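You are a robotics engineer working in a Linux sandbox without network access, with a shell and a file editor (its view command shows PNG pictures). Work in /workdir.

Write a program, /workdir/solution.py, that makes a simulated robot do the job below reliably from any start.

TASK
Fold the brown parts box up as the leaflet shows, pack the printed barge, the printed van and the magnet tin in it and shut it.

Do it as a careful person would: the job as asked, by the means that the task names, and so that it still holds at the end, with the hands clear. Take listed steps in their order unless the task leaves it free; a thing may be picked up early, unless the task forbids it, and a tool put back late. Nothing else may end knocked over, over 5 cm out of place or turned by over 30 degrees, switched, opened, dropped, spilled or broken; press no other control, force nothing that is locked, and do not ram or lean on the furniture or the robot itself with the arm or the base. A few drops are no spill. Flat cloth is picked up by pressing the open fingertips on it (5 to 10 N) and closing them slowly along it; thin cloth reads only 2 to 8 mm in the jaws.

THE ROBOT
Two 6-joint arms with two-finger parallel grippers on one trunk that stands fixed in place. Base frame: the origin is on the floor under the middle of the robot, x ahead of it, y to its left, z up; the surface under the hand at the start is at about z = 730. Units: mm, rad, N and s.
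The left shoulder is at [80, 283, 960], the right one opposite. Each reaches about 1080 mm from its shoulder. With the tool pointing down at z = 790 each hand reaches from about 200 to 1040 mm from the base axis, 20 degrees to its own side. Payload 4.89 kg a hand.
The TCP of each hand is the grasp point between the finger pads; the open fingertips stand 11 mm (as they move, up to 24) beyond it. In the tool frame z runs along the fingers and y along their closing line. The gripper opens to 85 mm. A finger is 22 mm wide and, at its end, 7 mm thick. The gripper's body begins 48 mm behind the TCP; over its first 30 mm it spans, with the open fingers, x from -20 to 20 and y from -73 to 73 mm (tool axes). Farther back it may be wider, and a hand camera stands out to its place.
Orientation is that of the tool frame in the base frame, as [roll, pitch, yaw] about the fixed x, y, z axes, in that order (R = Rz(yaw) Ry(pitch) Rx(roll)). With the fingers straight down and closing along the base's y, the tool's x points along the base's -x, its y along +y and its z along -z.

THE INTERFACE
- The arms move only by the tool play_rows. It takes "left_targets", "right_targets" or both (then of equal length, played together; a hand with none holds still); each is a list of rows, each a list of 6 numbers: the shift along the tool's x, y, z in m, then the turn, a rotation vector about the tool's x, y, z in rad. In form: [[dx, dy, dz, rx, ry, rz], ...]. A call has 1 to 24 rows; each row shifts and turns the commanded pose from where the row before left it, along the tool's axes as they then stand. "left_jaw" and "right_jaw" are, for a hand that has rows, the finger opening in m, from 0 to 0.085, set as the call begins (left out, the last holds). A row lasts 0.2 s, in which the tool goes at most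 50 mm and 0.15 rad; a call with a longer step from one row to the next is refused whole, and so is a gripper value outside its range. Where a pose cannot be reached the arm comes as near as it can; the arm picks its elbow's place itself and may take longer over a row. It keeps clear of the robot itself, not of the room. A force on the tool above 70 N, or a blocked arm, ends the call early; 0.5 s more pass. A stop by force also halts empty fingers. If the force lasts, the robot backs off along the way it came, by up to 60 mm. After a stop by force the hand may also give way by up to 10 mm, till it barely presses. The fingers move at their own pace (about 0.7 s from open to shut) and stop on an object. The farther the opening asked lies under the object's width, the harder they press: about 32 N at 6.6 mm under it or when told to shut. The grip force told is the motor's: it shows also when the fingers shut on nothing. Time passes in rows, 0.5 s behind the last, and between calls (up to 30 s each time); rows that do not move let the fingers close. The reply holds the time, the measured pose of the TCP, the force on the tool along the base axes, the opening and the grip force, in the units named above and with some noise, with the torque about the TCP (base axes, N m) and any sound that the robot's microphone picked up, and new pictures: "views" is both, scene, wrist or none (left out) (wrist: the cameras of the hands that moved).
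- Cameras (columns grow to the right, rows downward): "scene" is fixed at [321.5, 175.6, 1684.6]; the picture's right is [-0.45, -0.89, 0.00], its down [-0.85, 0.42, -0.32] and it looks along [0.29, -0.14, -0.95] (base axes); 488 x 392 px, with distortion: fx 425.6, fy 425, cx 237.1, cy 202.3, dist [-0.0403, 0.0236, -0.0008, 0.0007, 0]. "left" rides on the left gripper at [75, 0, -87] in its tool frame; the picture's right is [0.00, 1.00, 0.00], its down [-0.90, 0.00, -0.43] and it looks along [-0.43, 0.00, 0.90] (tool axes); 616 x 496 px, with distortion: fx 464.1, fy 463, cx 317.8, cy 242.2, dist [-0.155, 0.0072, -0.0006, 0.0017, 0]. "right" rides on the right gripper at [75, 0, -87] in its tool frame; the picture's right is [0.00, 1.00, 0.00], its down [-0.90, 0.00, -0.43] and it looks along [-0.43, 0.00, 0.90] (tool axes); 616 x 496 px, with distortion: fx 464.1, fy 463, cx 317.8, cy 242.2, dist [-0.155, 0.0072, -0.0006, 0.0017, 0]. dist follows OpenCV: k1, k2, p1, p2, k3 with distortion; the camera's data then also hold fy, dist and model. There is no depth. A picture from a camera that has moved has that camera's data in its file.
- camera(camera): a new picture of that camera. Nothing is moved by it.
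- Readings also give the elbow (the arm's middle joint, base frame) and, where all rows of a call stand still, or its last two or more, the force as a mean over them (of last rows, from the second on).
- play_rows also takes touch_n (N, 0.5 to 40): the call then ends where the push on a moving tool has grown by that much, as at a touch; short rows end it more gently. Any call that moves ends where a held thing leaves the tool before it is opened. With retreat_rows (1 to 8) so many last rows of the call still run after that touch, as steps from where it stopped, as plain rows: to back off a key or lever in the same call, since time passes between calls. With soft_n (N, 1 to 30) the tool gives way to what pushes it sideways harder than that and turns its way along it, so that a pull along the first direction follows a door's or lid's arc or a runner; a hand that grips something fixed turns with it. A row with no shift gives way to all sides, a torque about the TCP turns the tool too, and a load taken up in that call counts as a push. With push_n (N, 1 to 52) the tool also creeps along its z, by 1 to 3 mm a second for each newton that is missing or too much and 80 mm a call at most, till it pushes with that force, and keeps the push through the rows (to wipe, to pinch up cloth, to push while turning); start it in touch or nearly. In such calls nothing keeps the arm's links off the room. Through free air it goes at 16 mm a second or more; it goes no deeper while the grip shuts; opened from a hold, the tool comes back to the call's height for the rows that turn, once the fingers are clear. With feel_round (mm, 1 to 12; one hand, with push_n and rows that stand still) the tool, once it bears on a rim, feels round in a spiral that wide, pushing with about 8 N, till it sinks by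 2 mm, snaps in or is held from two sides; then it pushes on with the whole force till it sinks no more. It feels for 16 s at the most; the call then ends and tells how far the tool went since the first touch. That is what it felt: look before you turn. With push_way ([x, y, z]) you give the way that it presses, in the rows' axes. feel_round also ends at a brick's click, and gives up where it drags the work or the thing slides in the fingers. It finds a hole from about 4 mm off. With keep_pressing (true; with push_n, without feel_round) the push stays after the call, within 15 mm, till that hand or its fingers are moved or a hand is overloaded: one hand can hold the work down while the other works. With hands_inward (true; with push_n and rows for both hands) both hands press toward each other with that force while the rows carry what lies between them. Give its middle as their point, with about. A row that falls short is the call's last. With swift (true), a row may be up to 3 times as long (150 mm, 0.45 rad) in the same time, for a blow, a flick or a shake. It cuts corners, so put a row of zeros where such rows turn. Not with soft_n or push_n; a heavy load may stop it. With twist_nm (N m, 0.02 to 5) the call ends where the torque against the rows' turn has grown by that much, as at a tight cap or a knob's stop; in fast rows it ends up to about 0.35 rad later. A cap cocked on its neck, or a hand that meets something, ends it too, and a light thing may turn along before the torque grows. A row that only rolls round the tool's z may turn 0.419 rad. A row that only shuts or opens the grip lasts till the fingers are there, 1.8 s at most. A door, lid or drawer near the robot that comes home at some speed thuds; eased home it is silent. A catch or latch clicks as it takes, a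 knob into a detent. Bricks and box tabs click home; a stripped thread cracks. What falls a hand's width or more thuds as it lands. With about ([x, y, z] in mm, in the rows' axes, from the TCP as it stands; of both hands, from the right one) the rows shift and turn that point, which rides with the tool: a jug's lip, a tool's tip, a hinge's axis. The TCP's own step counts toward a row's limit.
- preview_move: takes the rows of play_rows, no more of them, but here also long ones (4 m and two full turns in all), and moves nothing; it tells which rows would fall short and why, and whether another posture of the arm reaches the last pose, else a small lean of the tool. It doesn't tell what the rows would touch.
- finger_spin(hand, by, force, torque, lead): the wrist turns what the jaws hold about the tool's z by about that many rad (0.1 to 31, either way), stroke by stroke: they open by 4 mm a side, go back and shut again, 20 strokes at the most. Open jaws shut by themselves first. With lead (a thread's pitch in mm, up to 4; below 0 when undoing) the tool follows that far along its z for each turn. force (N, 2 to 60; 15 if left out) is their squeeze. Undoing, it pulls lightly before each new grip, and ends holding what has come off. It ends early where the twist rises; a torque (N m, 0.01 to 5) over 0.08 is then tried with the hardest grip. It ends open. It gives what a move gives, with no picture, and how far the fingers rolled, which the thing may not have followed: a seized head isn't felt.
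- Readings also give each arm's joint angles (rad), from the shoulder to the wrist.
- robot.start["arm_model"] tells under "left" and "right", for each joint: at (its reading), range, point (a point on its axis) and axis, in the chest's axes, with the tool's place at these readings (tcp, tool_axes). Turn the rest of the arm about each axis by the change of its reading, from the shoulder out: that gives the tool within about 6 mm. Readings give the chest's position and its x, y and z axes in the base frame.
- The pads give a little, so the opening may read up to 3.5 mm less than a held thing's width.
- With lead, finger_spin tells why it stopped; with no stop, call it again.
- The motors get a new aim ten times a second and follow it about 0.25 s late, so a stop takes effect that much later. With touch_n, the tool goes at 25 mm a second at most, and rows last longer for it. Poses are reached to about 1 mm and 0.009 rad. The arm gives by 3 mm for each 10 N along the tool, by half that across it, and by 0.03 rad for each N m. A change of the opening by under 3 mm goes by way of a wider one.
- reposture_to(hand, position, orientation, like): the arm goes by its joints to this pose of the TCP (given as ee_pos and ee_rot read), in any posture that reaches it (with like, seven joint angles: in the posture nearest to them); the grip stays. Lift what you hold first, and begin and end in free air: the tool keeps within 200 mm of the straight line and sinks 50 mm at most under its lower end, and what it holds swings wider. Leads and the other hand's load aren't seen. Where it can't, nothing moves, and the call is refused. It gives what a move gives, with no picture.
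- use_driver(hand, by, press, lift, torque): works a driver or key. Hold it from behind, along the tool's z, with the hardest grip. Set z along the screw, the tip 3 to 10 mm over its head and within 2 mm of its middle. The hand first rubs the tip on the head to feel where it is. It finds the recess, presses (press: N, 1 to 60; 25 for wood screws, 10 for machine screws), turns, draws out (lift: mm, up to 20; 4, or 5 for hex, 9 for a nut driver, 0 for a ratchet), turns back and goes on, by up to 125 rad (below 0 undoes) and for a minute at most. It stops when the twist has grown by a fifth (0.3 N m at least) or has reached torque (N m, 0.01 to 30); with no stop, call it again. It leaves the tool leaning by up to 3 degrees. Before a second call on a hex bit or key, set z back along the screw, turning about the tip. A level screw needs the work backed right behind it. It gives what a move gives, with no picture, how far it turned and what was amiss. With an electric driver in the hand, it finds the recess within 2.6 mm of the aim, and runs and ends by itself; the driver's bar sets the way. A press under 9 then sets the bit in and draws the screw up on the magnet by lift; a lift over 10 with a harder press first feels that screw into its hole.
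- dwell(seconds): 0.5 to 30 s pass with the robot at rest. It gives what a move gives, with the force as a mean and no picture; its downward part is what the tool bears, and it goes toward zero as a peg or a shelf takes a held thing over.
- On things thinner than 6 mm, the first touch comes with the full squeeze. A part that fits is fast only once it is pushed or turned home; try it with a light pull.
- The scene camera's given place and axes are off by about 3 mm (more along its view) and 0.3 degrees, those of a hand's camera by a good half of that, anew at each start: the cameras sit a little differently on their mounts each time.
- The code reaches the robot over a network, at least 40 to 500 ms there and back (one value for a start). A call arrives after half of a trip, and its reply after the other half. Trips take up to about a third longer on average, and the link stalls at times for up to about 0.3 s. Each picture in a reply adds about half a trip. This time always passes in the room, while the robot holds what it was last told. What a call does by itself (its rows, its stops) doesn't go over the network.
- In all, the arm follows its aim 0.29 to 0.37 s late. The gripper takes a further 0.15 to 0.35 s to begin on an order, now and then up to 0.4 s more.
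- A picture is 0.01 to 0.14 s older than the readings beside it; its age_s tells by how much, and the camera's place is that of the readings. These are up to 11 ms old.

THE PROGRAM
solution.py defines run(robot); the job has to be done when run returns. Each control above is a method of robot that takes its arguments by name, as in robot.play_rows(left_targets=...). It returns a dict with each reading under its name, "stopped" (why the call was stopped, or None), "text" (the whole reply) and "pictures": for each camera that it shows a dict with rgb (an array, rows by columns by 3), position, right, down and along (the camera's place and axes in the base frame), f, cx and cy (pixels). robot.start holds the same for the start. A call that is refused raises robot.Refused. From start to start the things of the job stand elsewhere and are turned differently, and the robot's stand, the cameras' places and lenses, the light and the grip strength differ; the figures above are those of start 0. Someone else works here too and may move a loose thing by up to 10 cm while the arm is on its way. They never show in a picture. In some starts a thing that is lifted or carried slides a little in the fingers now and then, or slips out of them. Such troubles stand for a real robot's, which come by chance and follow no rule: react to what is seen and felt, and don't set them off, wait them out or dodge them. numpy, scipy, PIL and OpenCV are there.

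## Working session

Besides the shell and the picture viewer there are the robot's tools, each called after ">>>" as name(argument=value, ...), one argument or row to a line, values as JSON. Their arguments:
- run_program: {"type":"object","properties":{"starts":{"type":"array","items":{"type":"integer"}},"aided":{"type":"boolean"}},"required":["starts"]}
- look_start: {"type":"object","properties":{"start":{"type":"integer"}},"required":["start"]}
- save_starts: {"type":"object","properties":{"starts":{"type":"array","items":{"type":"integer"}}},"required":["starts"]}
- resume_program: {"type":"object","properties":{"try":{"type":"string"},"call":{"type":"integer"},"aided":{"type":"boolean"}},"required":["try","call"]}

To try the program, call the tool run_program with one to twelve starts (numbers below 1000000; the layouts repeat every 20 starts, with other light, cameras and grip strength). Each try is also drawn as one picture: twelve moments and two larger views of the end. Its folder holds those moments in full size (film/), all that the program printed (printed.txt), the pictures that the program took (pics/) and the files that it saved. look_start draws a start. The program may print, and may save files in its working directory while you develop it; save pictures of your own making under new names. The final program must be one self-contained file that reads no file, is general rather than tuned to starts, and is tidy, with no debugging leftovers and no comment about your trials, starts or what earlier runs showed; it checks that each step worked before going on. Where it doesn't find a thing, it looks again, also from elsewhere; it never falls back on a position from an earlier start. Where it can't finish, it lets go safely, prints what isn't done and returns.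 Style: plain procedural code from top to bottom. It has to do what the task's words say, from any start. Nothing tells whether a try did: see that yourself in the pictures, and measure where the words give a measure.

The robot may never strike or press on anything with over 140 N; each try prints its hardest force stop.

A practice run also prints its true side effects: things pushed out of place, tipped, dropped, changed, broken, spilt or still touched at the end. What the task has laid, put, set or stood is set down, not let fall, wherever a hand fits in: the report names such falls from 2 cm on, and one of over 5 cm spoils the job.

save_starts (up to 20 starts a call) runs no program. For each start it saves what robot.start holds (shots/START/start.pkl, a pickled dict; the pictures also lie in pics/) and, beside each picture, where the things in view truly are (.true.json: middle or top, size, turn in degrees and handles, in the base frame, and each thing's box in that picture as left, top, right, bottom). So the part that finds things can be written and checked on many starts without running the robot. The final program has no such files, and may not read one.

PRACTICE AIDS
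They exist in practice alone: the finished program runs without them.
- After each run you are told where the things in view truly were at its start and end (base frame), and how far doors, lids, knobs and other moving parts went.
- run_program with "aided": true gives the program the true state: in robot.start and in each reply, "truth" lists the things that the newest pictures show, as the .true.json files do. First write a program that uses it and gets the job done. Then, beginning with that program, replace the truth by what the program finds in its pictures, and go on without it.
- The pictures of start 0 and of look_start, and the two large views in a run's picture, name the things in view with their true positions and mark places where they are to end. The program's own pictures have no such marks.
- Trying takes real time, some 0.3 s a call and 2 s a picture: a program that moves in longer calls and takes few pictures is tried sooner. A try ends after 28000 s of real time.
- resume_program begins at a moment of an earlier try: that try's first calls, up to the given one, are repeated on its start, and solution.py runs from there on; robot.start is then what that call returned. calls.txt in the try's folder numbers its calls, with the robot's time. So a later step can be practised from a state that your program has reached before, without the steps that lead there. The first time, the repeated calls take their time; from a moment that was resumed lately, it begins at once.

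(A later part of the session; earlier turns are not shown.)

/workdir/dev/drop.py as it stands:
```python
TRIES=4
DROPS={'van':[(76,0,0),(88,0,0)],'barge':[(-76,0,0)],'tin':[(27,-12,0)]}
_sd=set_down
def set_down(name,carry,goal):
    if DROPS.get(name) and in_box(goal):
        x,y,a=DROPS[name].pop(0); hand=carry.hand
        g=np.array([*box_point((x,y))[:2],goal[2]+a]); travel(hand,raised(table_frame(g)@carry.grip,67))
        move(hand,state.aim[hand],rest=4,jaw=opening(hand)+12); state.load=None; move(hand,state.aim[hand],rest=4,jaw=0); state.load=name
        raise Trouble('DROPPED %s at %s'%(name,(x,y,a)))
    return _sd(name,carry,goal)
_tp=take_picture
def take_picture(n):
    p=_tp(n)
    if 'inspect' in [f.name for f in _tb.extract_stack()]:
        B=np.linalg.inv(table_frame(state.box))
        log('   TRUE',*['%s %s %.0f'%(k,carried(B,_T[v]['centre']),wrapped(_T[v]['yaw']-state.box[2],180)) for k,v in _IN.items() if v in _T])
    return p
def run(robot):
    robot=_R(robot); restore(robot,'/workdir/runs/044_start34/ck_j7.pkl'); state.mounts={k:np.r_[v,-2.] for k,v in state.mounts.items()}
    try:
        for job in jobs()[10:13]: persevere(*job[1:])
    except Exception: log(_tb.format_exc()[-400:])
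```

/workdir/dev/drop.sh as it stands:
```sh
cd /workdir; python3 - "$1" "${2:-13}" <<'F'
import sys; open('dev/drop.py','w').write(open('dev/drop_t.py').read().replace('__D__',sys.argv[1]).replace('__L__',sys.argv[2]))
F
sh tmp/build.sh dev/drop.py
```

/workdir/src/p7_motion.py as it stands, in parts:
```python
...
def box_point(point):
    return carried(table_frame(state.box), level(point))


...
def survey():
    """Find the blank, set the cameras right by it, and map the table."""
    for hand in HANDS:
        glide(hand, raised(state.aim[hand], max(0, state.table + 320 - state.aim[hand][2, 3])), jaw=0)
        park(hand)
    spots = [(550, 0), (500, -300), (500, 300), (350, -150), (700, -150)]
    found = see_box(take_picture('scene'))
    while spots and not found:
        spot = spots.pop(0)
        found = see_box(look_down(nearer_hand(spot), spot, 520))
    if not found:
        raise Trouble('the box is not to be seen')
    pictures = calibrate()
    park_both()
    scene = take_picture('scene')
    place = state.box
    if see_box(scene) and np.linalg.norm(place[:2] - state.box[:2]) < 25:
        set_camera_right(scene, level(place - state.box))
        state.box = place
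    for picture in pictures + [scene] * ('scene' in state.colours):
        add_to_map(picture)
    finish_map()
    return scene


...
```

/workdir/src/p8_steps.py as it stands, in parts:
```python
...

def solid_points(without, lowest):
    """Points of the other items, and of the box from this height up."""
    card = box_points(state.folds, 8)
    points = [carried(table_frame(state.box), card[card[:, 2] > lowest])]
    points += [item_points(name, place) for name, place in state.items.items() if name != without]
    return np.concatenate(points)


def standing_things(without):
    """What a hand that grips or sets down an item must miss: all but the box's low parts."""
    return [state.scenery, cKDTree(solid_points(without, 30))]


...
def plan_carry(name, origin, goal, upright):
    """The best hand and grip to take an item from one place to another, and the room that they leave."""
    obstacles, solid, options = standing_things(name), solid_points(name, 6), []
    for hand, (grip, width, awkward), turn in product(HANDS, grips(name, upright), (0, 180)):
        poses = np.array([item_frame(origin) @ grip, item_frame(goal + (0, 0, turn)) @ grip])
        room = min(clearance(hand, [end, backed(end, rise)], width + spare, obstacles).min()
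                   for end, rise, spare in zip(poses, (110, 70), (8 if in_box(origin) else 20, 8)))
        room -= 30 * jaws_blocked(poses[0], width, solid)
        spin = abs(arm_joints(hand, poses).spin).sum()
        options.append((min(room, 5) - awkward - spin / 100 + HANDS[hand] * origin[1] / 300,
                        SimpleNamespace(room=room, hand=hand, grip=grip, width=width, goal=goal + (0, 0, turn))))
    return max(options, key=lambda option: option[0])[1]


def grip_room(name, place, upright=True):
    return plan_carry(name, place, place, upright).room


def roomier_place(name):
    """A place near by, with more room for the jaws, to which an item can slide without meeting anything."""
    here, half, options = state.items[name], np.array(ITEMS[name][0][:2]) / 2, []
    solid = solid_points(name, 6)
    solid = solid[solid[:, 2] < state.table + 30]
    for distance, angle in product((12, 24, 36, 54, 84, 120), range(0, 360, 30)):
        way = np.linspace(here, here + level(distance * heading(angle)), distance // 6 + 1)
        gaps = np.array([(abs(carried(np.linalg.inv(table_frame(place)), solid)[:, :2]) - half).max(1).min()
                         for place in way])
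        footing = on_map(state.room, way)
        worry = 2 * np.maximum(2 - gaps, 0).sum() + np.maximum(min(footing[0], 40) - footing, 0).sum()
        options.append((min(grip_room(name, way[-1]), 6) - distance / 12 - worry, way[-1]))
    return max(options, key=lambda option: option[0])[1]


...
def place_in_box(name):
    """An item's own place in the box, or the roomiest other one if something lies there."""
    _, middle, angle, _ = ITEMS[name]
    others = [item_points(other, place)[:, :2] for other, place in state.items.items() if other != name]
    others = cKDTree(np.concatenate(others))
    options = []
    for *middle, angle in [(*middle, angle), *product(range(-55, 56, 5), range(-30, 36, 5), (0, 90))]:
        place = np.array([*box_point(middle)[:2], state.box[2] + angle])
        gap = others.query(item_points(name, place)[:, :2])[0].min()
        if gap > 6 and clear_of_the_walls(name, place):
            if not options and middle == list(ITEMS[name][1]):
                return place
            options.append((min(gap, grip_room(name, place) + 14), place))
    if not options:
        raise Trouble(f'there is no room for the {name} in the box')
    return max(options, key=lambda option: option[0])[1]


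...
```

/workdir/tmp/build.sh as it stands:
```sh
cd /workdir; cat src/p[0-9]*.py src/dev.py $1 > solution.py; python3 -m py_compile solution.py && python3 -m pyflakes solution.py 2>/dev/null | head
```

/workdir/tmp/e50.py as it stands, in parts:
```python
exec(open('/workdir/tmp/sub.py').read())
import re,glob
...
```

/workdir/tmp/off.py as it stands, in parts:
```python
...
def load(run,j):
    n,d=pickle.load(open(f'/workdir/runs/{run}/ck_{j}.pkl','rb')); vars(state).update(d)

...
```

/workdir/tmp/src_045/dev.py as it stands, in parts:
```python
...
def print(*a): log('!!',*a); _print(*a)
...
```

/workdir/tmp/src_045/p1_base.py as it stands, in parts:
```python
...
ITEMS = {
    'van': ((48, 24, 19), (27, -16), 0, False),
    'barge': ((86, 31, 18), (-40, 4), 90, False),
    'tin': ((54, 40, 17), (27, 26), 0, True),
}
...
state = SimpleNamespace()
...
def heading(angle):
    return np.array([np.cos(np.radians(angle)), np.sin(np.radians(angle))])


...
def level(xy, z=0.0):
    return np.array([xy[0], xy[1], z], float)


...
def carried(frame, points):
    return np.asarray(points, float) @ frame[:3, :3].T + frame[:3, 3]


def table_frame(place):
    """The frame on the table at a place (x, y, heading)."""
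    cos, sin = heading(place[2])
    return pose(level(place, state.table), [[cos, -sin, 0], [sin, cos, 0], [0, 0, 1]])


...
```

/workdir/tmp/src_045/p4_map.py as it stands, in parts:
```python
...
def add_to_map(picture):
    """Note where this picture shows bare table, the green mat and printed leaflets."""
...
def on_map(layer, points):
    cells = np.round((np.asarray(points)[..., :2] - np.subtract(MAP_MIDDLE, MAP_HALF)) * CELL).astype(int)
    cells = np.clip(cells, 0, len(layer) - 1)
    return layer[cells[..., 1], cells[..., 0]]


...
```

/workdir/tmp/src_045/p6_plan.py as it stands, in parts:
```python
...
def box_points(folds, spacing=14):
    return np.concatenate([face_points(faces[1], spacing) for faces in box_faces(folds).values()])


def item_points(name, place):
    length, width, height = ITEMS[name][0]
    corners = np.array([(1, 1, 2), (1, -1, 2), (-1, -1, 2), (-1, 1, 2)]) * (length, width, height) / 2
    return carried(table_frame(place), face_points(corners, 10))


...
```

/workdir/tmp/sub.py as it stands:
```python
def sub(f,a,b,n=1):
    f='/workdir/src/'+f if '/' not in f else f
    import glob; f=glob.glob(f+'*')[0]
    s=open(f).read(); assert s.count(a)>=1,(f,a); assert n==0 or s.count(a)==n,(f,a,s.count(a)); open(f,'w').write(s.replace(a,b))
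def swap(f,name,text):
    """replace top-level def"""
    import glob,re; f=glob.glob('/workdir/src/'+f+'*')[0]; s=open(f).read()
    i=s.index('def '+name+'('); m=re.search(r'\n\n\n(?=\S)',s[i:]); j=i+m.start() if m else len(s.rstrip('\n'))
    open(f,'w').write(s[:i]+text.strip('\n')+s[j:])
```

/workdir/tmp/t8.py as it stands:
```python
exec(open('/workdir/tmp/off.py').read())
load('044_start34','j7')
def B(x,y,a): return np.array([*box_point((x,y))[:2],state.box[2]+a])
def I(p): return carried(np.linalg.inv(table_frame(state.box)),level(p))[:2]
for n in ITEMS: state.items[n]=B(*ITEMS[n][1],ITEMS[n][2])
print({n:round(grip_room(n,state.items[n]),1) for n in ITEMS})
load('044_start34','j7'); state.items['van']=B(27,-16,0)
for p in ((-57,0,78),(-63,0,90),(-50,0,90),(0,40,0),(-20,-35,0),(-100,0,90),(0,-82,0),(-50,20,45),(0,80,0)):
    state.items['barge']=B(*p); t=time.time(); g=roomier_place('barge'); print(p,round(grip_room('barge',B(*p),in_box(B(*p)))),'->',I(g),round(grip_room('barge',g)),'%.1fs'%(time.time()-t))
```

```bash
cd /workdir && cat dev/drop_t.py; cat src/dev.py; cat tmp/off.py; python3 tmp/t8.py
```

```text
TRIES=4
DROPS=__D__
_sd=set_down
def set_down(name,carry,goal):
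    if DROPS.get(name) and in_box(goal):
        x,y,a=DROPS[name].pop(0); hand=carry.hand
        g=np.array([*box_point((x,y))[:2],goal[2]+a]); travel(hand,raised(table_frame(g)@carry.grip,67))
        move(hand,state.aim[hand],rest=4,jaw=opening(hand)+12); state.load=None; move(hand,state.aim[hand],rest=4,jaw=0); state.load=name
        raise Trouble('DROPPED %s at %s'%(name,(x,y,a)))
    return _sd(name,carry,goal)
_tp=take_picture
def take_picture(n):
    p=_tp(n)
    if 'inspect' in [f.name for f in _tb.extract_stack()]:
        B=np.linalg.inv(table_frame(state.box))
        log('   TRUE',*['%s %s %.0f'%(k,carried(B,_T[v]['centre']),wrapped(_T[v]['yaw']-state.box[2],180)) for k,v in _IN.items() if v in _T])
    return p
def run(robot):
    robot=_R(robot); restore(robot,'/workdir/runs/044_start34/ck_j7.pkl'); state.mounts={k:np.r_[v,-2.] for k,v in state.mounts.items()}
    try:
        for job in jobs()[10:__L__]: persevere(*job[1:])
    except Exception: log(_tb.format_exc()[-400:])
# ---- dev wrapper
import pickle as _pk, time as _t, traceback as _tb, os as _os
np.set_printoptions(suppress=True,precision=1,linewidth=200)
_L=open('log.txt','w')
def log(*a): _L.write(' '.join(map(str,a))+'\n'); _L.flush()
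_T={}; _N=[0]
class _R:
    def __init__(s,r): s.r=r; s.start=r.start; s.Refused=r.Refused
    def __getattr__(s,n):
        def f(**k):
            import sys
            fr=sys._getframe(1); names=[]
            while fr and len(names)<7:
                if fr.f_code.co_name not in('play','move','nudge','run','persevere','go','<module>','<lambda>'): names.append(fr.f_code.co_name)
                if fr.f_code.co_name=='run': break
                fr=fr.f_back
            r=getattr(s.r,n)(**k); _N[0]+=1
            t=r.get('truth')
            if t:
                t=t.get('things',t) if isinstance(t,dict) else t
                _T.clear(); _T.update({x['name'].replace('brown parts box ',''):x for x in t})
            if n=='camera':
                log(_N[0],'CAM',k['camera'],'<'.join(names[1:4]),' '.join(f"{''.join(w[0] for w in m.split())}={x['now']:.0f}" for m,x in sorted(_T.items()) if abs(x.get('now',0))>1))
            else:
                hs=[h for h in HANDS if h+'_targets' in k] or list(HANDS)
                B=table_frame(state.box) if state.box is not None else np.eye(4)
                heard=[l for l in r['text'].split('\n') if l.startswith('heard') or 'short' in l]
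                log(_N[0],'%.0fs'%r['clock'],'<'.join(names[:3]),*['%s %s F%s op%.1f'%(h[0],carried(np.linalg.inv(B),r[h+'_ee_pos']),np.array(r[h+'_force'])@B[:3,:3],r[h+'_opening']) for h in hs],(r['stopped'] or '')[:110],*heard)
            return r
        return f
def _wrap(name,after):
    f=globals()[name]
    def g(*a,**k):
        t=_t.time(); r=f(*a,**k); after(r,a,_t.time()-t); return r
    globals()[name]=g
def _box():
    b=_T.get('brown parts box')
    return ' err %s %.1f'%(state.box[:2]-b['centre'][:2],wrapped(state.box[2]-b['yaw'])) if b and state.box is not None else ''
_wrap('fit_box',lambda r,a,t:log('   fit %.2f'%r.agreement,r.place,{''.join(w[0] for w in n.split()):round(r.folds[n]) for n in (a[3] if len(a)>3 else ())},'%.1fs'%t))
_wrap('see_box',lambda r,a,t:log('   SEE',a[0]['name'],r,_box()))
_wrap('calibrate',lambda r,a,t:log('   CAL',state.mounts,_box()))
_wrap('best_place',lambda r,a,t:log('   PLACE',r,r-state.box,'%.0fs'%t))
_IN={'van':'printed van','tin':'magnet tin','barge':'printed barge'}
_wrap('find_items',lambda r,a,t:log('   ITEMS',list(a[1]),*['%s %s'%(n,(p[:2]-_T[_IN[n]]['centre'][:2],round(wrapped(p[2]-_T[_IN[n]]['yaw'],180))) if _IN[n] in _T else p) for n,p in r.items()]))
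_wrap('lid_is_down',lambda r,a,t:log('   LID',r))
def checkpoint(tag):
    d={k:v for k,v in vars(state).items() if k not in('robot','reading')}
    _pk.dump((_N[0],d),open('ck_%s.pkl'%tag,'wb')); log('== CHECKPOINT',tag,'call',_N[0])
def restore(robot,path):
    n,d=_pk.load(open(path,'rb')); vars(state).update(d); state.robot=robot; state.reading=robot.start; _N[0]=n
PEEK=True
def peek(c,force=False):
    if PEEK or force:
        r=state.robot.camera(camera=c); n=sum(l.count('click') for l in r['text'].splitlines() if 'heard' in l); state.clicks+=n
        if n: log('   CLICK',n)

_print=print
def print(*a): log('!!',*a); _print(*a)
def go(robot,ck=None,first=0,last=99):
    robot=_R(robot)
    if ck: restore(robot,ck)
    else: start(robot)
    try:
        for i,job in enumerate(jobs()):
            if first<=i<=last:
                persevere(*job[1:]); checkpoint('j%d'%i)
        if last==99:
            for h in HANDS: park(h)
            peek('scene',True)
    except Exception:
        log(_tb.format_exc()); _print(_tb.format_exc()[-300:])
import sys,glob,pickle,json,time,numpy as np,cv2
np.set_printoptions(suppress=True,precision=1,linewidth=200)
exec(''.join(open(f).read() for f in sorted(glob.glob('/workdir/src/p[0-9]*.py'))))
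def start(k):
    s=pickle.load(open(f'/workdir/shots/{k}/start.pkl','rb'))
    state.reading=s; state.table=730.; state.box=None; state.folds={}
    pic=dict(s['pictures']['scene'])
    pic['arms']=[(c,r+4) for h in HANDS for C,R,_ in [spheres_now(h)] for c,r in zip(C[0],R)]
    t=json.load(open(f'/workdir/shots/{k}/pics/000_scene.true.json')); t=t['things'] if isinstance(t,dict) else t
    return pic,{x['name']:x for x in t}
def show(view):
    g=view.light-(view.tint[...,0]-view.tint[...,1])/3
    im=np.clip(np.exp(np.dstack([g-view.tint[...,1],g,g+view.tint[...,0]]))-4,0,255).astype(np.uint8)
    im[~view.seen]//=3
    return im
def mont(ims,cols,f='/workdir/tmp/a.png'):
    while len(ims)%cols: ims.append(ims[0]*0)
    cv2.imwrite(f,np.vstack([np.hstack(ims[i:i+cols]) for i in range(0,len(ims),cols)]))
def setup(k):
    pic,T=start(k); pic['name']='scene'
    b=max([fit_box(pic,p,{}) for p in search_box(pic,(550,0),550)],key=lambda x:x.agreement)
    tr=T['brown parts box']; off=np.array(tr['centre'][:2])-b.place[:2]
    pic['position']=np.array(pic['position'])+level(off); state.box=b.place+level(off); state.colours={'scene':b.colour}
    for n in ('bare','covered','leaflets','mat'): setattr(state,n,np.zeros((640,640),bool))
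    add_to_map(pic); finish_map()
    return pic,T
NAMES={'van':'printed van','tin':'magnet tin','barge':'printed barge'}

from PIL import Image
def loadpic(run,name,jaw=0):
    j=json.load(open(f'/workdir/runs/{run}/pics/{name}.json')); j['rgb']=np.array(Image.open(f'/workdir/runs/{run}/pics/{name}.png').convert('RGB'))
    j['name']=cam=name.split('_')[1]; j['position']=np.array(j['position'],float); j['arms']=[]
    if cam!='scene':
        M=np.array([[0,1,0],[-0.9,0,-0.43],[-0.43,0,0.9]]); A=np.array([j['right'],j['down'],j['along']])
        U,_,V=np.linalg.svd(A.T@M); Rm=U@V
        P=pose(j['position']-Rm@(75,0,-87),Rm); C,R,_=arm_spheres(cam,P[None],jaw); j['arms']=[(c,r+4) for c,r in zip(C[0],R)]
    return j
def load(run,j):
    n,d=pickle.load(open(f'/workdir/runs/{run}/ck_{j}.pkl','rb')); vars(state).update(d)

import re
AB={'rs':'right side','ls':'left side','rfe':'right front ear','rbe':'right back ear','lfe':'left front ear','lbe':'left back ear','fw':'front wall','wt':'wall top','iw':'inner wall','bw':'back wall','l':'lid','lf':'flap','rlw':'right wing','llw':'left wing'}
def shots(run):
    """every picture of a run in which the box was fitted, with truth"""
    L=open(f'/workdir/runs/{run}/log.txt').read().split('\n')
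    pics=[p.split('/')[-1][:-4] for p in sorted(glob.glob(f'/workdir/runs/{run}/pics/*.png')) if '/000_' not in p]
    out=[];k=-1;T={};job=0;fits=[];jaw={}
    for l in L:
        m=re.match(r'\d+ \d+s \S+ (l|r) .*op([\d.]+)',l)
        if m: jaw[m.group(1)]=float(m.group(2))
        if 'CHECKPOINT' in l: job+=1
        if ' CAM ' in l:
            k+=1; fits=[]; who=l.split()[3] if len(l.split())>3 else ''; call=int(l.split()[0])
            T.update({AB[w.split('=')[0]]:float(w.split('=')[1]) for w in l.split() if '=' in w})
        if l.startswith('   fit'):
            fits.append((float(l.split()[1]),np.array(l[l.find('[')+1:l.find(']')].split(),float)))
        if l.startswith('   SEE') and 'True' in l and 'err' in l and job>0:
            e=np.r_[np.array(l[l.find('[')+1:l.find(']')].split(),float),float(l.split()[-1])]
            p=max(fits,key=lambda f:f[0])[1]
            cam=pics[k].split('_')[1]
            out.append(SimpleNamespace(run=run,pic=pics[k],call=call,job=job,who=who,folds=dict(T),true=p-e,err=e,agree=max(f[0] for f in fits),jaw=jaw.get(cam[0],0),cam=cam))
    return out
def picture_of(s):
    load(s.run,'j0'); p=loadpic(s.run,s.pic,s.jaw)
    p['position']=p['position']+state.mounts[p['name']]@[p['right'],p['down']]
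    return p
def overlay(p,place,folds,half=270):
    view=top_view(p,carried(table_frame(place),(0,50,0)),half,1.0); S=silhouette(view,place,folds); col=colours(view,S)
    ev=card_evidence(view,col); im=show(view); e=np.dstack([np.uint8(127+120*ev)]*3)
    cs,_=cv2.findContours(np.uint8(S),cv2.RETR_LIST,cv2.CHAIN_APPROX_NONE)
    cv2.drawContours(e,cs,-1,(0,0,255),1)
    return im,e
{'van': np.float64(-42.9), 'barge': np.float64(-9.1), 'tin': np.float64(-9.8)}
(-57, 0, 78) -45 -> [-33.1  -1.6] -4 2.4s
(-63, 0, 90) -40 -> [-39.1  -1.6] -8 2.3s
(-50, 0, 90) -43 -> [-28.5  10.6] -1 2.2s
(0, 40, 0) -37 -> [-13.4  20.1] 0 1.4s
(-20, -35, 0) -46 -> [-14.7 -45.8] -38 1.4s
(-100, 0, 90) -44 -> [-144.9   30. ] 7 1.6s
(0, -82, 0) -45 -> [ 10.8 -76.7] -43 1.8s
(-50, 20, 45) -39 -> [-30.1   6.6] 1 1.5s
(0, 80, 0) -52 -> [  8.  199.7] 8 1.7s
```

```bash
cd /workdir && cat src/p4*.py src/p6*.py
```

```text
def part_with(mask, seed, least):
    """The connected parts of a mask that share at least so many cells with the seed."""
    _, labels = cv2.connectedComponents(np.uint8(mask), connectivity=4)
    return mask & np.isin(labels, np.flatnonzero(np.bincount(labels[seed], minlength=1) >= least))


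def slope(view, blur):
    """The change of brightness for each mm."""
    return np.hypot(*np.gradient(cv2.GaussianBlur(view.light, (0, 0), blur * view.scale))) * view.scale


def add_to_map(picture):
    """Note where this picture shows bare table, the green mat and printed leaflets."""
    colour = state.colours[picture['name']]
    view = top_view(picture, MAP_MIDDLE, MAP_HALF, CELL)
    box = silhouette(view, state.box, state.folds)
    tint, light, change = view.tint - colour.table, view.light - colour.light, slope(view, 2.5)
    plain = view.seen & (abs(tint).max(2) < 0.11) & (light > -0.6) & (change < 0.004)
    seed = grown(box, 30 * CELL) | grown(state.bare, -40 * CELL)
    bare = grown(part_with(grown(plain, -3 * CELL), seed, 300 * CELL ** 2), 6 * CELL)
    pale = view.seen & (abs(tint).max(2) < 0.2) & (light > -0.35) & ~bare
    printed = (change > 0.012) & grown(opened(pale, 8 * CELL), 8 * CELL) & ~grown(box, 15 * CELL)
    leaflet = opened(closed(printed, 45 * CELL) & ~opened(bare, 10 * CELL), 48 * CELL)
    state.bare |= bare
    state.covered |= grown(box, 8 * CELL)
    state.leaflets |= grown(leaflet, 20 * CELL) & ~bare & ~box
    state.mat |= opened(view.seen & (tint[..., 0] < -0.25) & (tint[..., 1] > 0), 8 * CELL)


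def finish_map():
    """Work out where the table bears the box, and a cloud of points over all that stands on it.

    Only the broad part round the box counts as room: past a narrow neck, the grey may be a wall's.
    """
    mat = closed(state.mat, 120 * CELL)
    taken = mat | (state.leaflets & ~state.bare)
    support = closed(state.bare | state.covered, 50 * CELL) & hull(state.bare) & ~taken
    state.support = part_with(opened(support, 25 * CELL), state.covered, 1)
    beyond = distance_from(part_with(opened(support, 110 * CELL), state.covered, 1)) / CELL
    state.room = distance_from(~state.support | (beyond > 42)) / CELL
    state.gap = distance_from(taken) / CELL
    height = np.where(grown(mat, -15 * CELL), np.where(beyond < 230, 40, 200), 0.0)
    height = np.where(state.leaflets & ~state.bare & (beyond < 330), np.minimum(1.4 * beyond, 270), height)
    rows, columns = np.nonzero(height[::4, ::4] > 0)
    xy = np.column_stack([columns, rows]) * 4 / CELL + np.subtract(MAP_MIDDLE, MAP_HALF)
    state.scenery = cKDTree(np.column_stack([xy, state.table + height[::4, ::4][rows, columns]]))


def on_map(layer, points):
    cells = np.round((np.asarray(points)[..., :2] - np.subtract(MAP_MIDDLE, MAP_HALF)) * CELL).astype(int)
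    cells = np.clip(cells, 0, len(layer) - 1)
    return layer[cells[..., 1], cells[..., 0]]


def item_evidence(view, colour):
    """For each item, how much each pixel looks like it, from 0 to 1.

    The van is pink, the tin blue with a white label, and the barge a bluer grey than the table;
    on the box's floor, any grey will do.
    """
    tint, light, mm = view.tint - colour.table, view.light - colour.light, view.scale
    red, yellow = tint[..., 0], tint[..., 1]
    lit = view.seen & (light > -1.5)
    pink = lit & (red > 0.2) & (yellow < 0.4 * red)
    blue = opened(lit & (red + yellow < -0.19) & (yellow < -0.09), 1.5 * mm)
    grey = lit & (abs(tint).max(2) < 0.14)
    label = grey & (light - cv2.morphologyEx(light, cv2.MORPH_OPEN, disc(20 * mm)) > 0.3)
    tin = closed(blue | (opened(label, 8 * mm) & grown(blue, 28 * mm)), 16 * mm)
    cold = np.clip(-cv2.GaussianBlur(red + yellow, (0, 0), 1.0 * mm) / 0.065, -0.5, 1.3)
    barge = np.where(silhouette(view, state.box, state.folds, ['floor']),
                     lit & ~pink & (card_share(view, colour)[0] < 0.5), cold * (grey & (light > -0.8)))
    return {'van': pink, 'tin': tin, 'barge': barge * ~grown(tin, 8 * mm)}


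def find_items(picture, names, middle, half, scale, least):
    """The places of those of these items that the picture shows on the table."""
    view = top_view(picture, middle, half, scale, height=11)
    reach = int(65 * scale)
    xs, ys = np.meshgrid(*[np.arange(-reach, reach + 1) / scale] * 2)
    cells = np.dstack(np.meshgrid(*[np.arange(len(view.seen))] * 2)) / scale + view.corner
    possible = on_map(grown(state.support, 40 * CELL), cells) & view.seen
    found, evidence = {}, item_evidence(view, state.colours[picture['name']])
    for name in names:
        length, width, _ = ITEMS[name][0]
        matches = []
        for angle in range(0, 180, 3):
            cos, sin = heading(angle)
            outside = np.maximum(abs(xs * cos + ys * sin) - length / 2, abs(ys * cos - xs * sin) - width / 2)
            inside = np.clip(0.5 - outside / 4, 0, 1)
            ring = np.clip(1 - abs(outside - 11) / 9, 0, 1)
            scores = cv2.filter2D(np.float32(evidence[name]), -1, inside / inside.sum() - ring / ring.sum())
            _, score, _, at = cv2.minMaxLoc(scores * possible)
            matches.append((score, *(view.corner + np.array(at) / scale), angle))
        if max(matches)[0] > least:
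            found[name] = np.array(max(matches)[1:])
    return found


# ------------------------------------------------------------------------------------ planning

def face_points(corners, spacing):
    """Points spread over a flat convex face."""
    rim = np.concatenate([np.linspace(a, b, int(np.linalg.norm(b - a) / spacing) + 2)
                          for a, b in zip(corners, np.roll(corners, 1, 0))])
    middle = corners.mean(0)
    rings = int(np.linalg.norm(corners - middle, axis=1).max() / spacing) + 2
    return np.linspace(rim, middle[None], rings).reshape(-1, 3)


def box_points(folds, spacing=14):
    return np.concatenate([face_points(faces[1], spacing) for faces in box_faces(folds).values()])


def item_points(name, place):
    length, width, height = ITEMS[name][0]
    corners = np.array([(1, 1, 2), (1, -1, 2), (-1, -1, 2), (-1, 1, 2)]) * (length, width, height) / 2
    return carried(table_frame(place), face_points(corners, 10))


def wall_top_room(hand, way, frame):
    """The room that each of the holds on the front wall leaves while the other hand holds the inner wall."""
    holds = wall_top_holds(way)
    workers = [arm_spheres(OTHER[hand], (frame @ other)[None])
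               for other in (at_inner_wall((-9, 2)), raised(astride_tab(way), 35))]
    return np.min([clearance(hand, frame @ poses, 0, [state.scenery], worker)
                   for poses in (raised(holds, -14), approach(holds)) for worker in workers], axis=0)


def cast(name, place):
    """The best worker, hold and way for a step with the box at this place, and the room they leave."""
    task, frame = STEPS[name], table_frame(place)
    options = []
    for worker in HANDS:
        holder = OTHER[worker]
        holding_room = np.minimum(*(clearance(holder, frame @ poses, 0, [state.scenery])
                                    for poses in (task.holds, approach(task.holds))))
        for way, poses in zip((1, -1), task.ways):
            working_room = clearance(worker, frame @ poses, 0, [state.scenery]).min()
            if 'front' in name and working_room > -20:
                working_room = min(working_room, wall_top_room(holder, way, frame).max())
            for index, hold in enumerate(frame @ task.holds):
                room = min(working_room, holding_room[index])
                if room > -20:
                    room = min(room, clearance(worker, frame @ poses, other=arm_spheres(holder, hold[None])).min())
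                options.append((min(room, 25) - 0.5 * index, room, worker, index, way))
    _, room, worker, index, way = max(options)
    return SimpleNamespace(room=room, worker=worker, holder=OTHER[worker], hold=task.holds[index], way=way)


def slide_path(place):
    """The places that the box passes on its way to this one, turning about the blank's middle."""
    ends = np.array([state.box, place])
    ends[:, :2] += [49 * heading(end[2] + 90) for end in ends]
    path = np.linspace(*ends, 9)
    path[:, :2] -= [49 * heading(between[2] + 90) for between in path]
    return path


def slide_holds(place):
    """Where the hands press to slide the box there: one hand will do unless it has to turn."""
    frames = np.array([table_frame(between) for between in slide_path(place)])
    on_floor = [holding((0, -15, CARD + 2), heading(angle), 12) for angle in (-90, -45, -135, 0, 180)]
    on_lid_ = [holding((0, y, CARD + 2), heading(angle), 12) for y in (190, 135) for angle in (90, 45, 135, 0, 180)]
    for hand in sorted(HANDS, key=lambda hand: -HANDS[hand] * state.box[1]):
        for hold in on_floor:
            if clearance(hand, frames @ hold, 0, [state.scenery]).min() < 3:
                continue
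            if place[2] == state.box[2]:
                return {hand: hold}
            for second in on_lid_:
                borne = on_map(state.room, (frames @ second)[:, :3, 3]).min() > 10
                if borne and all(
                        clearance(OTHER[hand], frame @ second, 0, [state.scenery],
                                  arm_spheres(hand, (frame @ hold)[None]))[0] > 3 for frame in frames[::2]):
                    return {hand: hold, OTHER[hand]: second}
    return None


def keep_out(names, place):
    """Where no item may lie while the box is brought to this place and these steps are done there."""
    low = []
    for name in names:
        centres, radii, _ = arm_spheres('left', np.concatenate(STEPS[name].ways))
        low.append(centres[centres[..., 2] - radii < 24])
    points = [carried(table_frame(place), np.concatenate(low))]
    if np.any(place != state.box):
        card = box_points(state.folds)
        points += [carried(table_frame(between), card) for between in slide_path(place)]
    return cKDTree(np.concatenate(points)[:, :2])


def in_the_way(zone, name, place, margin=20):
    return zone.query(item_points(name, place)[:, :2])[0].min() < margin


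def best_place(names):
    """The place, as near as may be, where the table and the arms allow these steps."""
    outline = np.concatenate([faces[0] for faces in box_faces(state.folds).values()])
    footing = np.array([level(point) for name in names for point in STEPS[name].footing]
                       + [(x, y, 0) for x in (-75, 75) for y in (-55, 55)])
    shifts = np.mgrid[-300:301:15, -300:301:15].reshape(2, -1).T
    travel = np.linalg.norm(shifts, axis=1)
    options = []
    for turn in (0, 20, -20, 40, -40, 60, -60, 80, -80):
        frame = table_frame(state.box + (0, 0, turn))
        room = on_map(state.room, shifts[:, None] + carried(frame, footing)[:, :2]).min(1)
        gap = on_map(state.gap, shifts[:, None] + carried(frame, outline)[:, :2]).min(1)
        cost = (0.2 * travel + 20 * ((travel > 0) | (turn != 0)) + 25 * (turn != 0) + 0.5 * abs(turn)
                + 4 * np.maximum(12 - room, 0) + 4 * np.maximum(12 - gap, 0))
        options += [(cost[i], *shifts[i], turn) for i in np.flatnonzero((room > 0) & (gap > 0))]
    least, best = np.inf, None
    for cost, *change in sorted(options)[:1500]:
        if cost >= least:
            break
        place = state.box + change
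        gaps = [on_map(state.gap, carried(table_frame(between), outline)).min() for between in slide_path(place)]
        cost += np.inf if min(gaps) < min(gaps[0], 5) else 0
        for name in names[::-1]:
            if cost < least:
                room = cast(name, place).room
                cost += np.inf if room < 0 else 6 * max(7 - room, 0)
        if cost < least:
            zone = keep_out(names, place)
            cost += 30 * sum(in_the_way(zone, *item) for item in state.items.items())
        if cost < least and (not any(change) or slide_holds(place)):
            least, best = cost, place
    if best is None:
        raise Trouble('there is no room on the table to go on')
    return best
```

```bash
cd /workdir && cat > tmp/t9.py <<'E'
exec(open('/workdir/tmp/off.py').read())
load('044_start34','j7')
def B(x,y,a): return np.array([*box_point((x,y))[:2],state.box[2]+a])
def I(p): return carried(np.linalg.inv(table_frame(state.box)),level(p))[:2]
print(state.box,state.folds,{n:I(p) for n,p in state.items.items()})
for y in range(-70,-200,-12):
    p=B(0,y,0); state.items['barge']=p; print(y,round(on_map(state.room,p)),round(grip_room('barge',p)),round(grip_room('barge',p,False)))
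E
python3 tmp/t9.py
```

```text
[ 594.5 -100.7  303.8] {'right side': 91, 'right front ear': 89, 'right back ear': 89, 'left side': 91, 'left front ear': 89, 'left back ear': 89, 'front wall': 89, 'wall top': 86, 'inner wall': 93, 'right wing': 96, 'left wing': 96, 'flap': 51, 'lid': np.float64(27.0), 'back wall': 47} {'van': array([246.6, 320. ]), 'barge': array([-200.4,  180.2]), 'tin': array([260.8, 119.1])}
-70 40 -36 -36
-82 28 -45 -45
-94 18 -44 -11
-106 5 -11 1
-118 0 -2 11
-130 0 10 10
-142 0 21 21
-154 0 33 33
-166 0 43 43
-178 0 54 54
-190 0 64 64
```

```bash
cd /workdir && python3 - <<'E'
exec(open('/workdir/tmp/sub.py').read())
sub('p8','np.maximum(min(footing[0], 40) - footing, 0).sum()','np.maximum(min(footing[0], 16) - footing, 0).sum()')
sub('p6','on_lid_','far_holds',2)
sub('p6','on_floor = [','near_holds = [')
sub('p6','for hold in on_floor:','for hold in near_holds:')
sub('p7',"""    for picture in pictures + [scene] * ('scene' in state.colours):
        add_to_map(picture)
""","""    for picture in [*pictures, scene]:
        if picture['name'] in state.colours:
            add_to_map(picture)
""")
E
grep -n "on_floor\|on_lid\|far_holds\|near_holds" src/p*.py; awk 'length>120{print FILENAME": "FNR}' src/p*.py; sed -i 's/(-20,-35,0)/(-30,-42,0)/' tmp/t8.py; python3 tmp/t8.py
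```

```text
src/p5_paths.py:30:def on_lid(wall, lid, distance):
src/p5_paths.py:110:    + [at_back(on_lid(*place), lean) for place, lean in (
src/p5_paths.py:113:LEAVE_BACK_WALL = np.array([at_back(on_lid(*place), 30) for place in ((70, 35, 40), (45, 25, 35), (30, 20, 30))])
src/p5_paths.py:115:    [at_back(on_lid(*place), 30) for place in (
src/p5_paths.py:121:LOWER_LID = np.array([at_back(on_lid(89, lid, 42), 30, 1) for lid in (63, 69, 75, 81)])
src/p5_paths.py:122:PRESS_LID = np.array([at_back(on_lid(89, lid, distance), 30, 1) for lid, distance in ((87, 44), (92, 50))])
src/p6_plan.py:64:    near_holds = [holding((0, -15, CARD + 2), heading(angle), 12) for angle in (-90, -45, -135, 0, 180)]
src/p6_plan.py:65:    far_holds = [holding((0, y, CARD + 2), heading(angle), 12) for y in (190, 135) for angle in (90, 45, 135, 0, 180)]
src/p6_plan.py:67:        for hold in near_holds:
src/p6_plan.py:72:            for second in far_holds:
{'van': np.float64(-42.9), 'barge': np.float64(-9.1), 'tin': np.float64(-9.8)}
(-57, 0, 78) -45 -> [-33.1  -1.6] -4 1.5s
(-63, 0, 90) -40 -> [-39.1  -1.6] -8 2.0s
(-50, 0, 90) -43 -> [-28.5  10.6] -1 2.1s
(0, 40, 0) -37 -> [-13.4  20.1] 0 2.1s
(-30, -42, 0) -42 -> [-18.  -42.8] -41 1.5s
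(-100, 0, 90) -44 -> [-144.9   30. ] 7 1.5s
(0, -82, 0) -45 -> [-32.3 -97.9] -14 1.7s
(-50, 20, 45) -39 -> [-30.1   6.6] 1 1.3s
(0, 80, 0) -52 -> [  8.  199.7] 8 1.6s
```

```bash
cd /workdir && python3 - <<'E'
exec(open('/workdir/tmp/sub.py').read())
swap('p8','solid_points','''
def card_points(lowest, highest=np.inf):
    """Points of the box between these heights."""
    points = box_points(state.folds, 8)
    return carried(table_frame(state.box), points[(lowest < points[:, 2]) & (points[:, 2] < highest)])


def other_items(name):
    return np.concatenate([item_points(other, place) for other, place in state.items.items() if other != name])
''')
sub('p8',"cKDTree(solid_points(without, 30))]","cKDTree(np.r_[card_points(30), other_items(without)])]")
sub('p8',"standing_things(name), solid_points(name, 6), []","standing_things(name), np.r_[card_points(6), other_items(name)], []")
swap('p8','roomier_place','''
def overlap(name, way, points):
    """How deeply an item would run into these points, summed over the places of its way."""
    half = np.array(ITEMS[name][0][:2]) / 2
    gaps = [(abs(carried(np.linalg.inv(table_frame(place)), points)[:, :2]) - half).max(1).min() for place in way]
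    return np.maximum(2 - np.array(gaps), 0).sum()


def roomier_place(name):
    """A place near by, with more room for the jaws, to which an item can slide.  Other items may give way."""
    here, card, others, options = state.items[name], card_points(6, 30), other_items(name), []
    for distance, angle in product((12, 24, 36, 54, 84, 120), range(0, 360, 30)):
        way = np.linspace(here, here + level(distance * heading(angle)), distance // 6 + 1)
        footing = on_map(state.room, way)
        worry = (2 * overlap(name, way, card) + overlap(name, way, others) / 3
                 + np.maximum(min(footing[0], 16) - footing, 0).sum())
        options.append((min(grip_room(name, way[-1]), 6) - distance / 12 - worry, way[-1]))
    return max(options, key=lambda option: option[0])[1]
''')
sub('p8',"""    others = [item_points(other, place)[:, :2] for other, place in state.items.items() if other != name]
    others = cKDTree(np.concatenate(others))
    options = []
""","""    others, options = cKDTree(other_items(name)[:, :2]), []
""")
E
grep -n "solid_points" src/p*.py; awk 'length>120{print FILENAME": "FNR}' src/p*.py; python3 tmp/t8.py
```

```text
{'van': np.float64(-42.9), 'barge': np.float64(-9.1), 'tin': np.float64(-9.8)}
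(-57, 0, 78) -45 -> [-33.1  -1.6] -4 1.4s
(-63, 0, 90) -40 -> [-39.1  -1.6] -8 1.3s
(-50, 0, 90) -43 -> [-28.5  10.6] -1 1.8s
(0, 40, 0) -37 -> [-20.   10.1] 7 1.6s
(-30, -42, 0) -42 -> [-28.4 -18.1] -10 1.4s
(-100, 0, 90) -44 -> [-144.9   30. ] 7 1.5s
(0, -82, 0) -45 -> [-32.3 -97.9] -14 1.7s
(-50, 20, 45) -39 -> [-30.1   6.6] 1 1.3s
(0, 80, 0) -52 -> [  8.  199.7] 8 1.6s
```

```bash
cd /workdir && sh dev/drop.sh "{'van':[(76,0,0)],'barge':[(-76,0,0)],'tin':[(27,-12,0)]}"
```

```text
(no output)
```

>>> resume_program(
  try="044_start34",
  call=279,
  aided=true,
)

```text
start 34: the program ran to its end; ended at 1391 s after 169 calls; force stops 0; side effects: none; picture: runs/050_start34/film.png
truly, at the start (base frame, mm): brown parts box middle [711.0, -56.0, 731.0], turned -74.0 degrees; printed barge middle [633.0, 168.0, 739.0], turned -128.0 degrees; brown parts box inside top [712.0, -55.0, 733.0], turned -74.0 degrees; printed van middle [1000.0, -129.0, 739.0], turned 139.0 degrees; magnet tin middle [837.0, -254.0, 738.0], turned -71.0 degrees; brown parts box right front ear middle [657.0, -180.0, 731.0], turned to -0.0 degrees (shut 90.0, open 0.0); brown parts box left front ear middle [598.0, 20.0, 731.0], turned to -0.0 degrees (shut 90.0, open 0.0); brown parts box left side middle [682.0, 44.0, 731.0], turned to 0.0 degrees (shut 90.0, open 0.0); brown parts box right side middle [740.0, -156.0, 731.0], turned to 0.0 degrees (shut 90.0, open 0.0); brown parts box left back ear middle [762.0, 67.0, 731.0], turned to 0.0 degrees (shut 90.0, open 0.0); brown parts box right back ear middle [820.0, -132.0, 731.0], turned to 0.0 degrees (shut 90.0, open 0.0); brown parts box wall top middle [605.0, -87.0, 731.0], turned to -0.0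 degrees (shut 90.0, open 0.0); brown parts box front wall middle [630.0, -79.0, 731.0], turned to -0.0 degrees (shut 90.0, open 0.0); brown parts box inner wall middle [581.0, -94.0, 731.0], turned to 0.0 degrees (shut 90.0, open 0.0); brown parts box left lid wing middle [844.0, 81.0, 731.0], turned to 0.0 degrees (shut 90.0, open 0.0); brown parts box back wall middle [792.0, -32.0, 731.0], turned to -0.0 degrees (shut 90.0, open 0.0)
truly, at the end (base frame, mm): brown parts box middle [592.0, -100.0, 731.0], turned -56.0 degrees; printed barge middle [576.0, -67.0, 740.0], turned -146.0 degrees; brown parts box inside top [594.0, -99.0, 733.0], turned -56.0 degrees; printed van middle [592.0, -145.0, 742.0], turned -56.0 degrees; magnet tin middle [628.0, -111.0, 741.0], turned -57.0 degrees; brown parts box lid flap middle [691.0, -35.0, 887.0], turned to 50.8 degrees (shut 90.0, open 0.0); brown parts box right lid wing middle [714.0, -111.0, 826.0], turned to 93.7 degrees (shut 90.0, open 0.0); brown parts box lid middle [684.0, -39.0, 818.0], turned to 25.0 degrees (shut 90.0, open 0.0); brown parts box left lid wing middle [631.0, 15.0, 826.0], turned to 97.9 degrees (shut 90.0, open 0.0); brown parts box wall top middle [543.0, -133.0, 776.0], turned to 92.6 degrees (shut 90.0, open 0.0); brown parts box right back ear middle [672.0, -114.0, 753.0], turned to 87.6 degrees (shut 90.0, open 0.0); brown parts box left back ear middle [610.0, -22.0, 753.0], turned to 90.0 degrees (shut 90.0, open 0.0); brown parts box back wall middle [656.0, -58.0, 748.0], turned to 46.5 degrees (shut 90.0, open 0.0); brown parts box right side middle [637.0, -168.0, 754.0], turned to 91.1 degrees (shut 90.0, open 0.0); brown parts box inner wall middle [547.0, -131.0, 754.0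], turned to 86.5 degrees (shut 90.0, open 0.0); brown parts box left side middle [547.0, -33.0, 754.0], turned to 91.0 degrees (shut 90.0, open 0.0)
truly, parts that move: brown parts box right front ear turns from 90 (shut) to 0 (open) degrees: -0 at the start, -0 to -0 on the way, -0 at the end; brown parts box left front ear turns from 90 (shut) to 0 (open) degrees: -0 at the start, -0 to -0 on the way, -0 at the end; brown parts box left side turns from 90 (shut) to 0 (open) degrees: 0 at the start, 0 to 91.1 on the way, 91 at the end; brown parts box right side turns from 90 (shut) to 0 (open) degrees: 0 at the start, 0 to 91.2 on the way, 91.1 at the end; brown parts box left back ear turns from 90 (shut) to 0 (open) degrees: 0 at the start, 0 to 90 on the way, 90 at the end; brown parts box right back ear turns from 90 (shut) to 0 (open) degrees: 0 at the start, 0 to 87.6 on the way, 87.6 at the end; brown parts box wall top turns from 90 (shut) to 0 (open) degrees: -0 at the start, -0 to 92.7 on the way, 92.6 at the end; brown parts box front wall turns from 90 (shut) to 0 (open) degrees: -0 at the start, -0 to 89.4 on the way, 89.4 at the end
pack: DROPPED van at (76, 0, 0)
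pack: DROPPED barge at (-76, 0, 0)
pack: DROPPED tin at (27, -12, 0)
pack: the tin cannot be gripped where it lies
pack: the barge is not in its place
```

```bash
cd /workdir && grep -E "TRUE|!!|ITEMS|draw_free|Trace|Error" runs/050_start34/log.txt | cut -c1-200
```

```text
   ITEMS ['van'] van (array([ 2.5, -1.6]), 8)
   ITEMS ['van'] van (array([ 1.5, -1.6]), -1)
!! pack: DROPPED van at (76, 0, 0)
   TRUE van [ 35.8 -18.9  12. ] 32 tin [262.1 116.    8. ] -15 barge [-202.   181.3    9. ] -72
   ITEMS ['van', 'barge', 'tin'] van (array([ 1.2, -2.1]), 0)
   ITEMS ['van', 'barge', 'tin'] van (array([-1.4, -0.5]), 0) barge (array([ 0.6, -1.5]), -1) tin (array([ 2.6, -1.5]), -1)
   ITEMS ['van'] van (array([ 2.6, -1.5]), 0)
   TRUE van [ 23.7 -15.9  12. ] 0 tin [260.  122.2   8. ] -14 barge [-205.3  179.     9. ] -71
   ITEMS ['van', 'barge', 'tin'] van (array([ 1.3, -1.6]), 0)
   ITEMS ['van'] van (array([ 1.3, -2.6]), 0)
   ITEMS ['barge'] barge (array([-0.4, -1.5]), -1)
!! pack: DROPPED barge at (-76, 0, 0)
   TRUE van [ 24.1 -16.3  12. ] -1 tin [262.5 118.1   8. ] -15 barge [-43.3   3.3  10. ] 87
   ITEMS ['van', 'barge', 'tin'] van (array([ 1.8, -2.6]), 0) barge (array([ 2.8, -1.2]), -1)
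   ITEMS ['barge', 'tin'] barge (array([ 0.8, -1.9]), -1) tin (array([ 1.8, -2.9]), -1)
   ITEMS ['barge'] barge (array([ 2.8, -0.9]), -1)
   TRUE van [ 23.2 -17.6  12. ] -1 tin [261.6 116.9   8. ] -15 barge [-39.5   3.7  10. ] -90
   ITEMS ['van', 'barge', 'tin'] van (array([ 1. , -1.1]), 0) barge (array([ 1.3, -1.8]), -1)
   ITEMS ['van', 'barge'] van (array([ 1. , -2.1]), 0) barge (array([ 2. , -2.1]), -1)
   ITEMS ['tin'] tin (array([ 1.8, -0.9]), -1)
!! pack: DROPPED tin at (27, -12, 0)
   TRUE van [ 26.2 -18.4  12. ] -4 tin [-9.1 -2.7 22. ] -7 barge [-49.8   3.3  10. ] 85
   ITEMS ['van', 'barge', 'tin'] van (array([ 1.7, -6.3]), 6) tin (array([-1.3, -1. ]), -3)
   ITEMS ['tin'] tin (array([-4.9, 28. ]), -27)
359 1098s draw_free<loosen<pack l [-34.2  13.9  47.6] F[0.3 0.3 1. ] op0.0 stopped in row 24 (left hand): the force on the tool changed by as much as was asked; the commanded pose now l
360 1099s draw_free<loosen<pack l [-33.6  13.7  47.9] F[-0.9  0.6  2.8] op0.0 
361 1101s draw_free<loosen<pack l [-32.1  28.8  47.8] F[ 1.2  0.2 -0.3] op0.0 
362 1104s retreat<draw_free<loosen l [-31.6  28.2 114.6] F[-0.4  0.1 -0.6] op0.0 
   TRUE van [ 27.2 -18.7  12. ] -4 tin [-8.9 -2.5 22. ] -8 barge [-49.6   3.5  10. ] 85
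   ITEMS ['van', 'barge', 'tin'] van (array([ 1.8, -3.7]), 3) tin (array([-4.5, 25.6]), -17)
368 1136s draw_free<loosen<pack l [-33.8   6.7  48.1] F[-0.2  0.5  0.6] op0.0 stopped in row 24 (left hand): the force on the tool changed by as much as was asked; the commanded pose now l
369 1137s draw_free<loosen<pack l [-34.4   7.4  48.2] F[-0.3 -0.2 -0.6] op0.0 
370 1139s draw_free<loosen<pack l [-25.   21.1  48. ] F[-0.   0.6  0.8] op0.0 
371 1141s retreat<draw_free<loosen l [-25.6  21.6 116. ] F[-0.3 -0.6 -0.1] op0.0 
   TRUE van [ 27.1 -18.7  12. ] -4 tin [-8.7 -0.2 22. ] -9 barge [-49.7   3.6  10. ] 85
   ITEMS ['van', 'barge', 'tin'] van (array([ 2.1, -3.7]), 3) tin (array([-12.9,  29.6]), -70)
376 1166s draw_free<loosen<pack r [-42.3   6.6  46.5] F[0.6 0.8 0.5] op0.1 
377 1168s draw_free<loosen<pack r [-42.8   6.   44.4] F[ 0.6 -0.3  1.5] op0.1 stopped in row 3 (right hand): the force on the tool changed by as much as was asked; the commanded pose now l
378 1168s draw_free<loosen<pack r [-42.6   6.8  44.3] F[ 0.1 -0.8  2.3] op0.1 
379 1170s draw_free<loosen<pack r [-55.4   1.8  44.4] F[ 1.4 -0.3  4. ] op0.1 
380 1173s retreat<draw_free<loosen r [-54.8   0.8 113.4] F[ 0.4 -0.1  0.2] op0.1 
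   TRUE van [ 26.9 -19.   12. ] -4 tin [-9.5 -1.3 22. ] -8 barge [-62.7  -1.2  10. ] 85
   ITEMS ['van', 'barge', 'tin'] van (array([ 1.7, -3.9]), 3) tin (array([ 2.7, -2.2]), -2)
386 1198s draw_free<loosen<pack l [-5.9  0.8 61. ] F[0.4 0.7 0.5] op0.0 stopped in row 21 (left hand): the force on the tool changed by as much as was asked; the commanded pose now l
387 1199s draw_free<loosen<pack l [-5.3  1.8 60.5] F[-1.  -0.2  3.5] op0.0 
388 1203s draw_free<loosen<pack l [36.7 20.9 60.4] F[ 0.3 -0.7  0.3] op0.0 
389 1206s retreat<draw_free<loosen l [ 34.9  20.3 129.3] F[-0.6 -0.2  0. ] op0.0 
   TRUE van [ 35.3 -26.   12. ] 0 tin [ 1.1  7.6 11. ] 3 barge [-62.6  -1.6  10. ] 85
   ITEMS ['van', 'barge', 'tin'] van (array([ 2.1, -1.6]), 2) barge (array([1.1, 1.7]), 10) tin (array([ 1.4, -0.3]), -1)
   ITEMS ['tin'] tin (array([-11.6,  19.7]), -1)
!! pack: the tin cannot be gripped where it lies
   TRUE van [ 34.8 -25.8  12. ] 0 tin [ 0.7  7.8 11. ] 3 barge [-63.1  -1.3  10. ] 85
   ITEMS ['van', 'barge', 'tin'] van (array([ 2.1, -2.6]), 2) barge (array([1.1, 0.7]), 7) tin (array([ 1.4, -1.3]), -1)
   ITEMS ['tin'] tin (array([-0.9,  1.1]), -1)
   ITEMS ['tin'] tin (array([3.1, 1.1]), 2)
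   TRUE van [ 35.5 -26.2  12. ] 0 tin [27.2 22.7 11. ] -1 barge [-62.4  -1.8  10. ] 85
   ITEMS ['van', 'barge', 'tin'] van (array([ 1.6, -1.3]), 2) barge (array([ 2.3, -1.3]), 1) tin (array([ 2.3, -2. ]), 0)
   ITEMS ['van', 'barge', 'tin'] van (array([ 1.6, -1.3]), -1) barge (array([ 2.6, -1.3]), 1) tin (array([ 2.6, -1.3]), 0)
!! pack: the barge is not in its place
   TRUE van [ 35.6 -25.9  12. ] 0 tin [27.4 22.9 11. ] -1 barge [-62.3  -1.3  10. ] 85
   ITEMS ['van', 'barge', 'tin'] van (array([ 0.5, -1.7]), -1) barge (array([ 2.8, -1.7]), 1) tin (array([ 1.1, -2.4]), 0)
   ITEMS ['barge'] barge (array([2.1, 0.3]), 1)
420 1308s draw_free<loosen<pack r [-58.7   0.5  45.6] F[ 0.1  0.  -0.2] op0.0 stopped in row 24 (right hand): the force on the tool changed by as much as was asked; the commanded pose now 
421 1309s draw_free<loosen<pack r [-58.7   0.5  45.6] F[-0.5 -0.2  3.5] op0.0 
422 1312s draw_free<loosen<pack r [-27.8  -1.8  45.1] F[-0.1  0.3  0.2] op0.0 
423 1314s retreat<draw_free<loosen r [ -8.5  -3.2 111.7] F[ 0.9  0.3 -2.2] op0.0 
   TRUE van [ 34.8 -25.8  12. ] 0 tin [26.6 23.  11. ] -1 barge [-61.7  -1.   10. ] 85
   ITEMS ['van', 'barge', 'tin'] van (array([ 1.7, -1.2]), 2) barge (array([ 3.1, -0.2]), 1) tin (array([ 2.4, -1.9]), 0)
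429 1342s draw_free<loosen<pack l [-56.5   1.8  43.7] F[-0.4 -0.1  1.5] op0.0 stopped in row 24 (left hand): the force on the tool changed by as much as was asked; the commanded pose now l
430 1343s draw_free<loosen<pack l [-56.9   2.2  43.7] F[-0.1 -1.   0.7] op0.0 
431 1346s draw_free<loosen<pack l [-26.2  -0.8  44. ] F[-0.8 -0.3  3.2] op0.0 
432 1348s retreat<draw_free<loosen l [-25.5  -1.9 111.9] F[ 0.3  0.3 -0.1] op0.0 
   TRUE van [ 35.4 -25.8  12. ] 0 tin [27.2 23.1 11. ] -1 barge [-33.  -4.  10.] 85
   ITEMS ['van', 'barge', 'tin'] van (array([ 2.3, -1.6]), 2) barge (array([ 2.3, -0.6]), 4) tin (array([ 1.3, -0.6]), 0)
   ITEMS ['barge'] barge (array([-4.7,  2.4]), 19)
   TRUE van [ 34.6 -26.3  12. ] -0 tin [26.8 22.6 11. ] -1 barge [-38.9   4.4  10. ] 90
   ITEMS ['van', 'barge', 'tin'] van (array([ 0.6, -1.2]), -1) barge (array([-0. , -0.9]), 5) tin (array([ 1.3, -0.2]), 0)
   ITEMS ['van', 'barge', 'tin'] van (array([ 1.3, -1.2]), -1) barge (array([ 0.3, -1.2]), 5) tin (array([ 1.3, -0.2]), 0)
```

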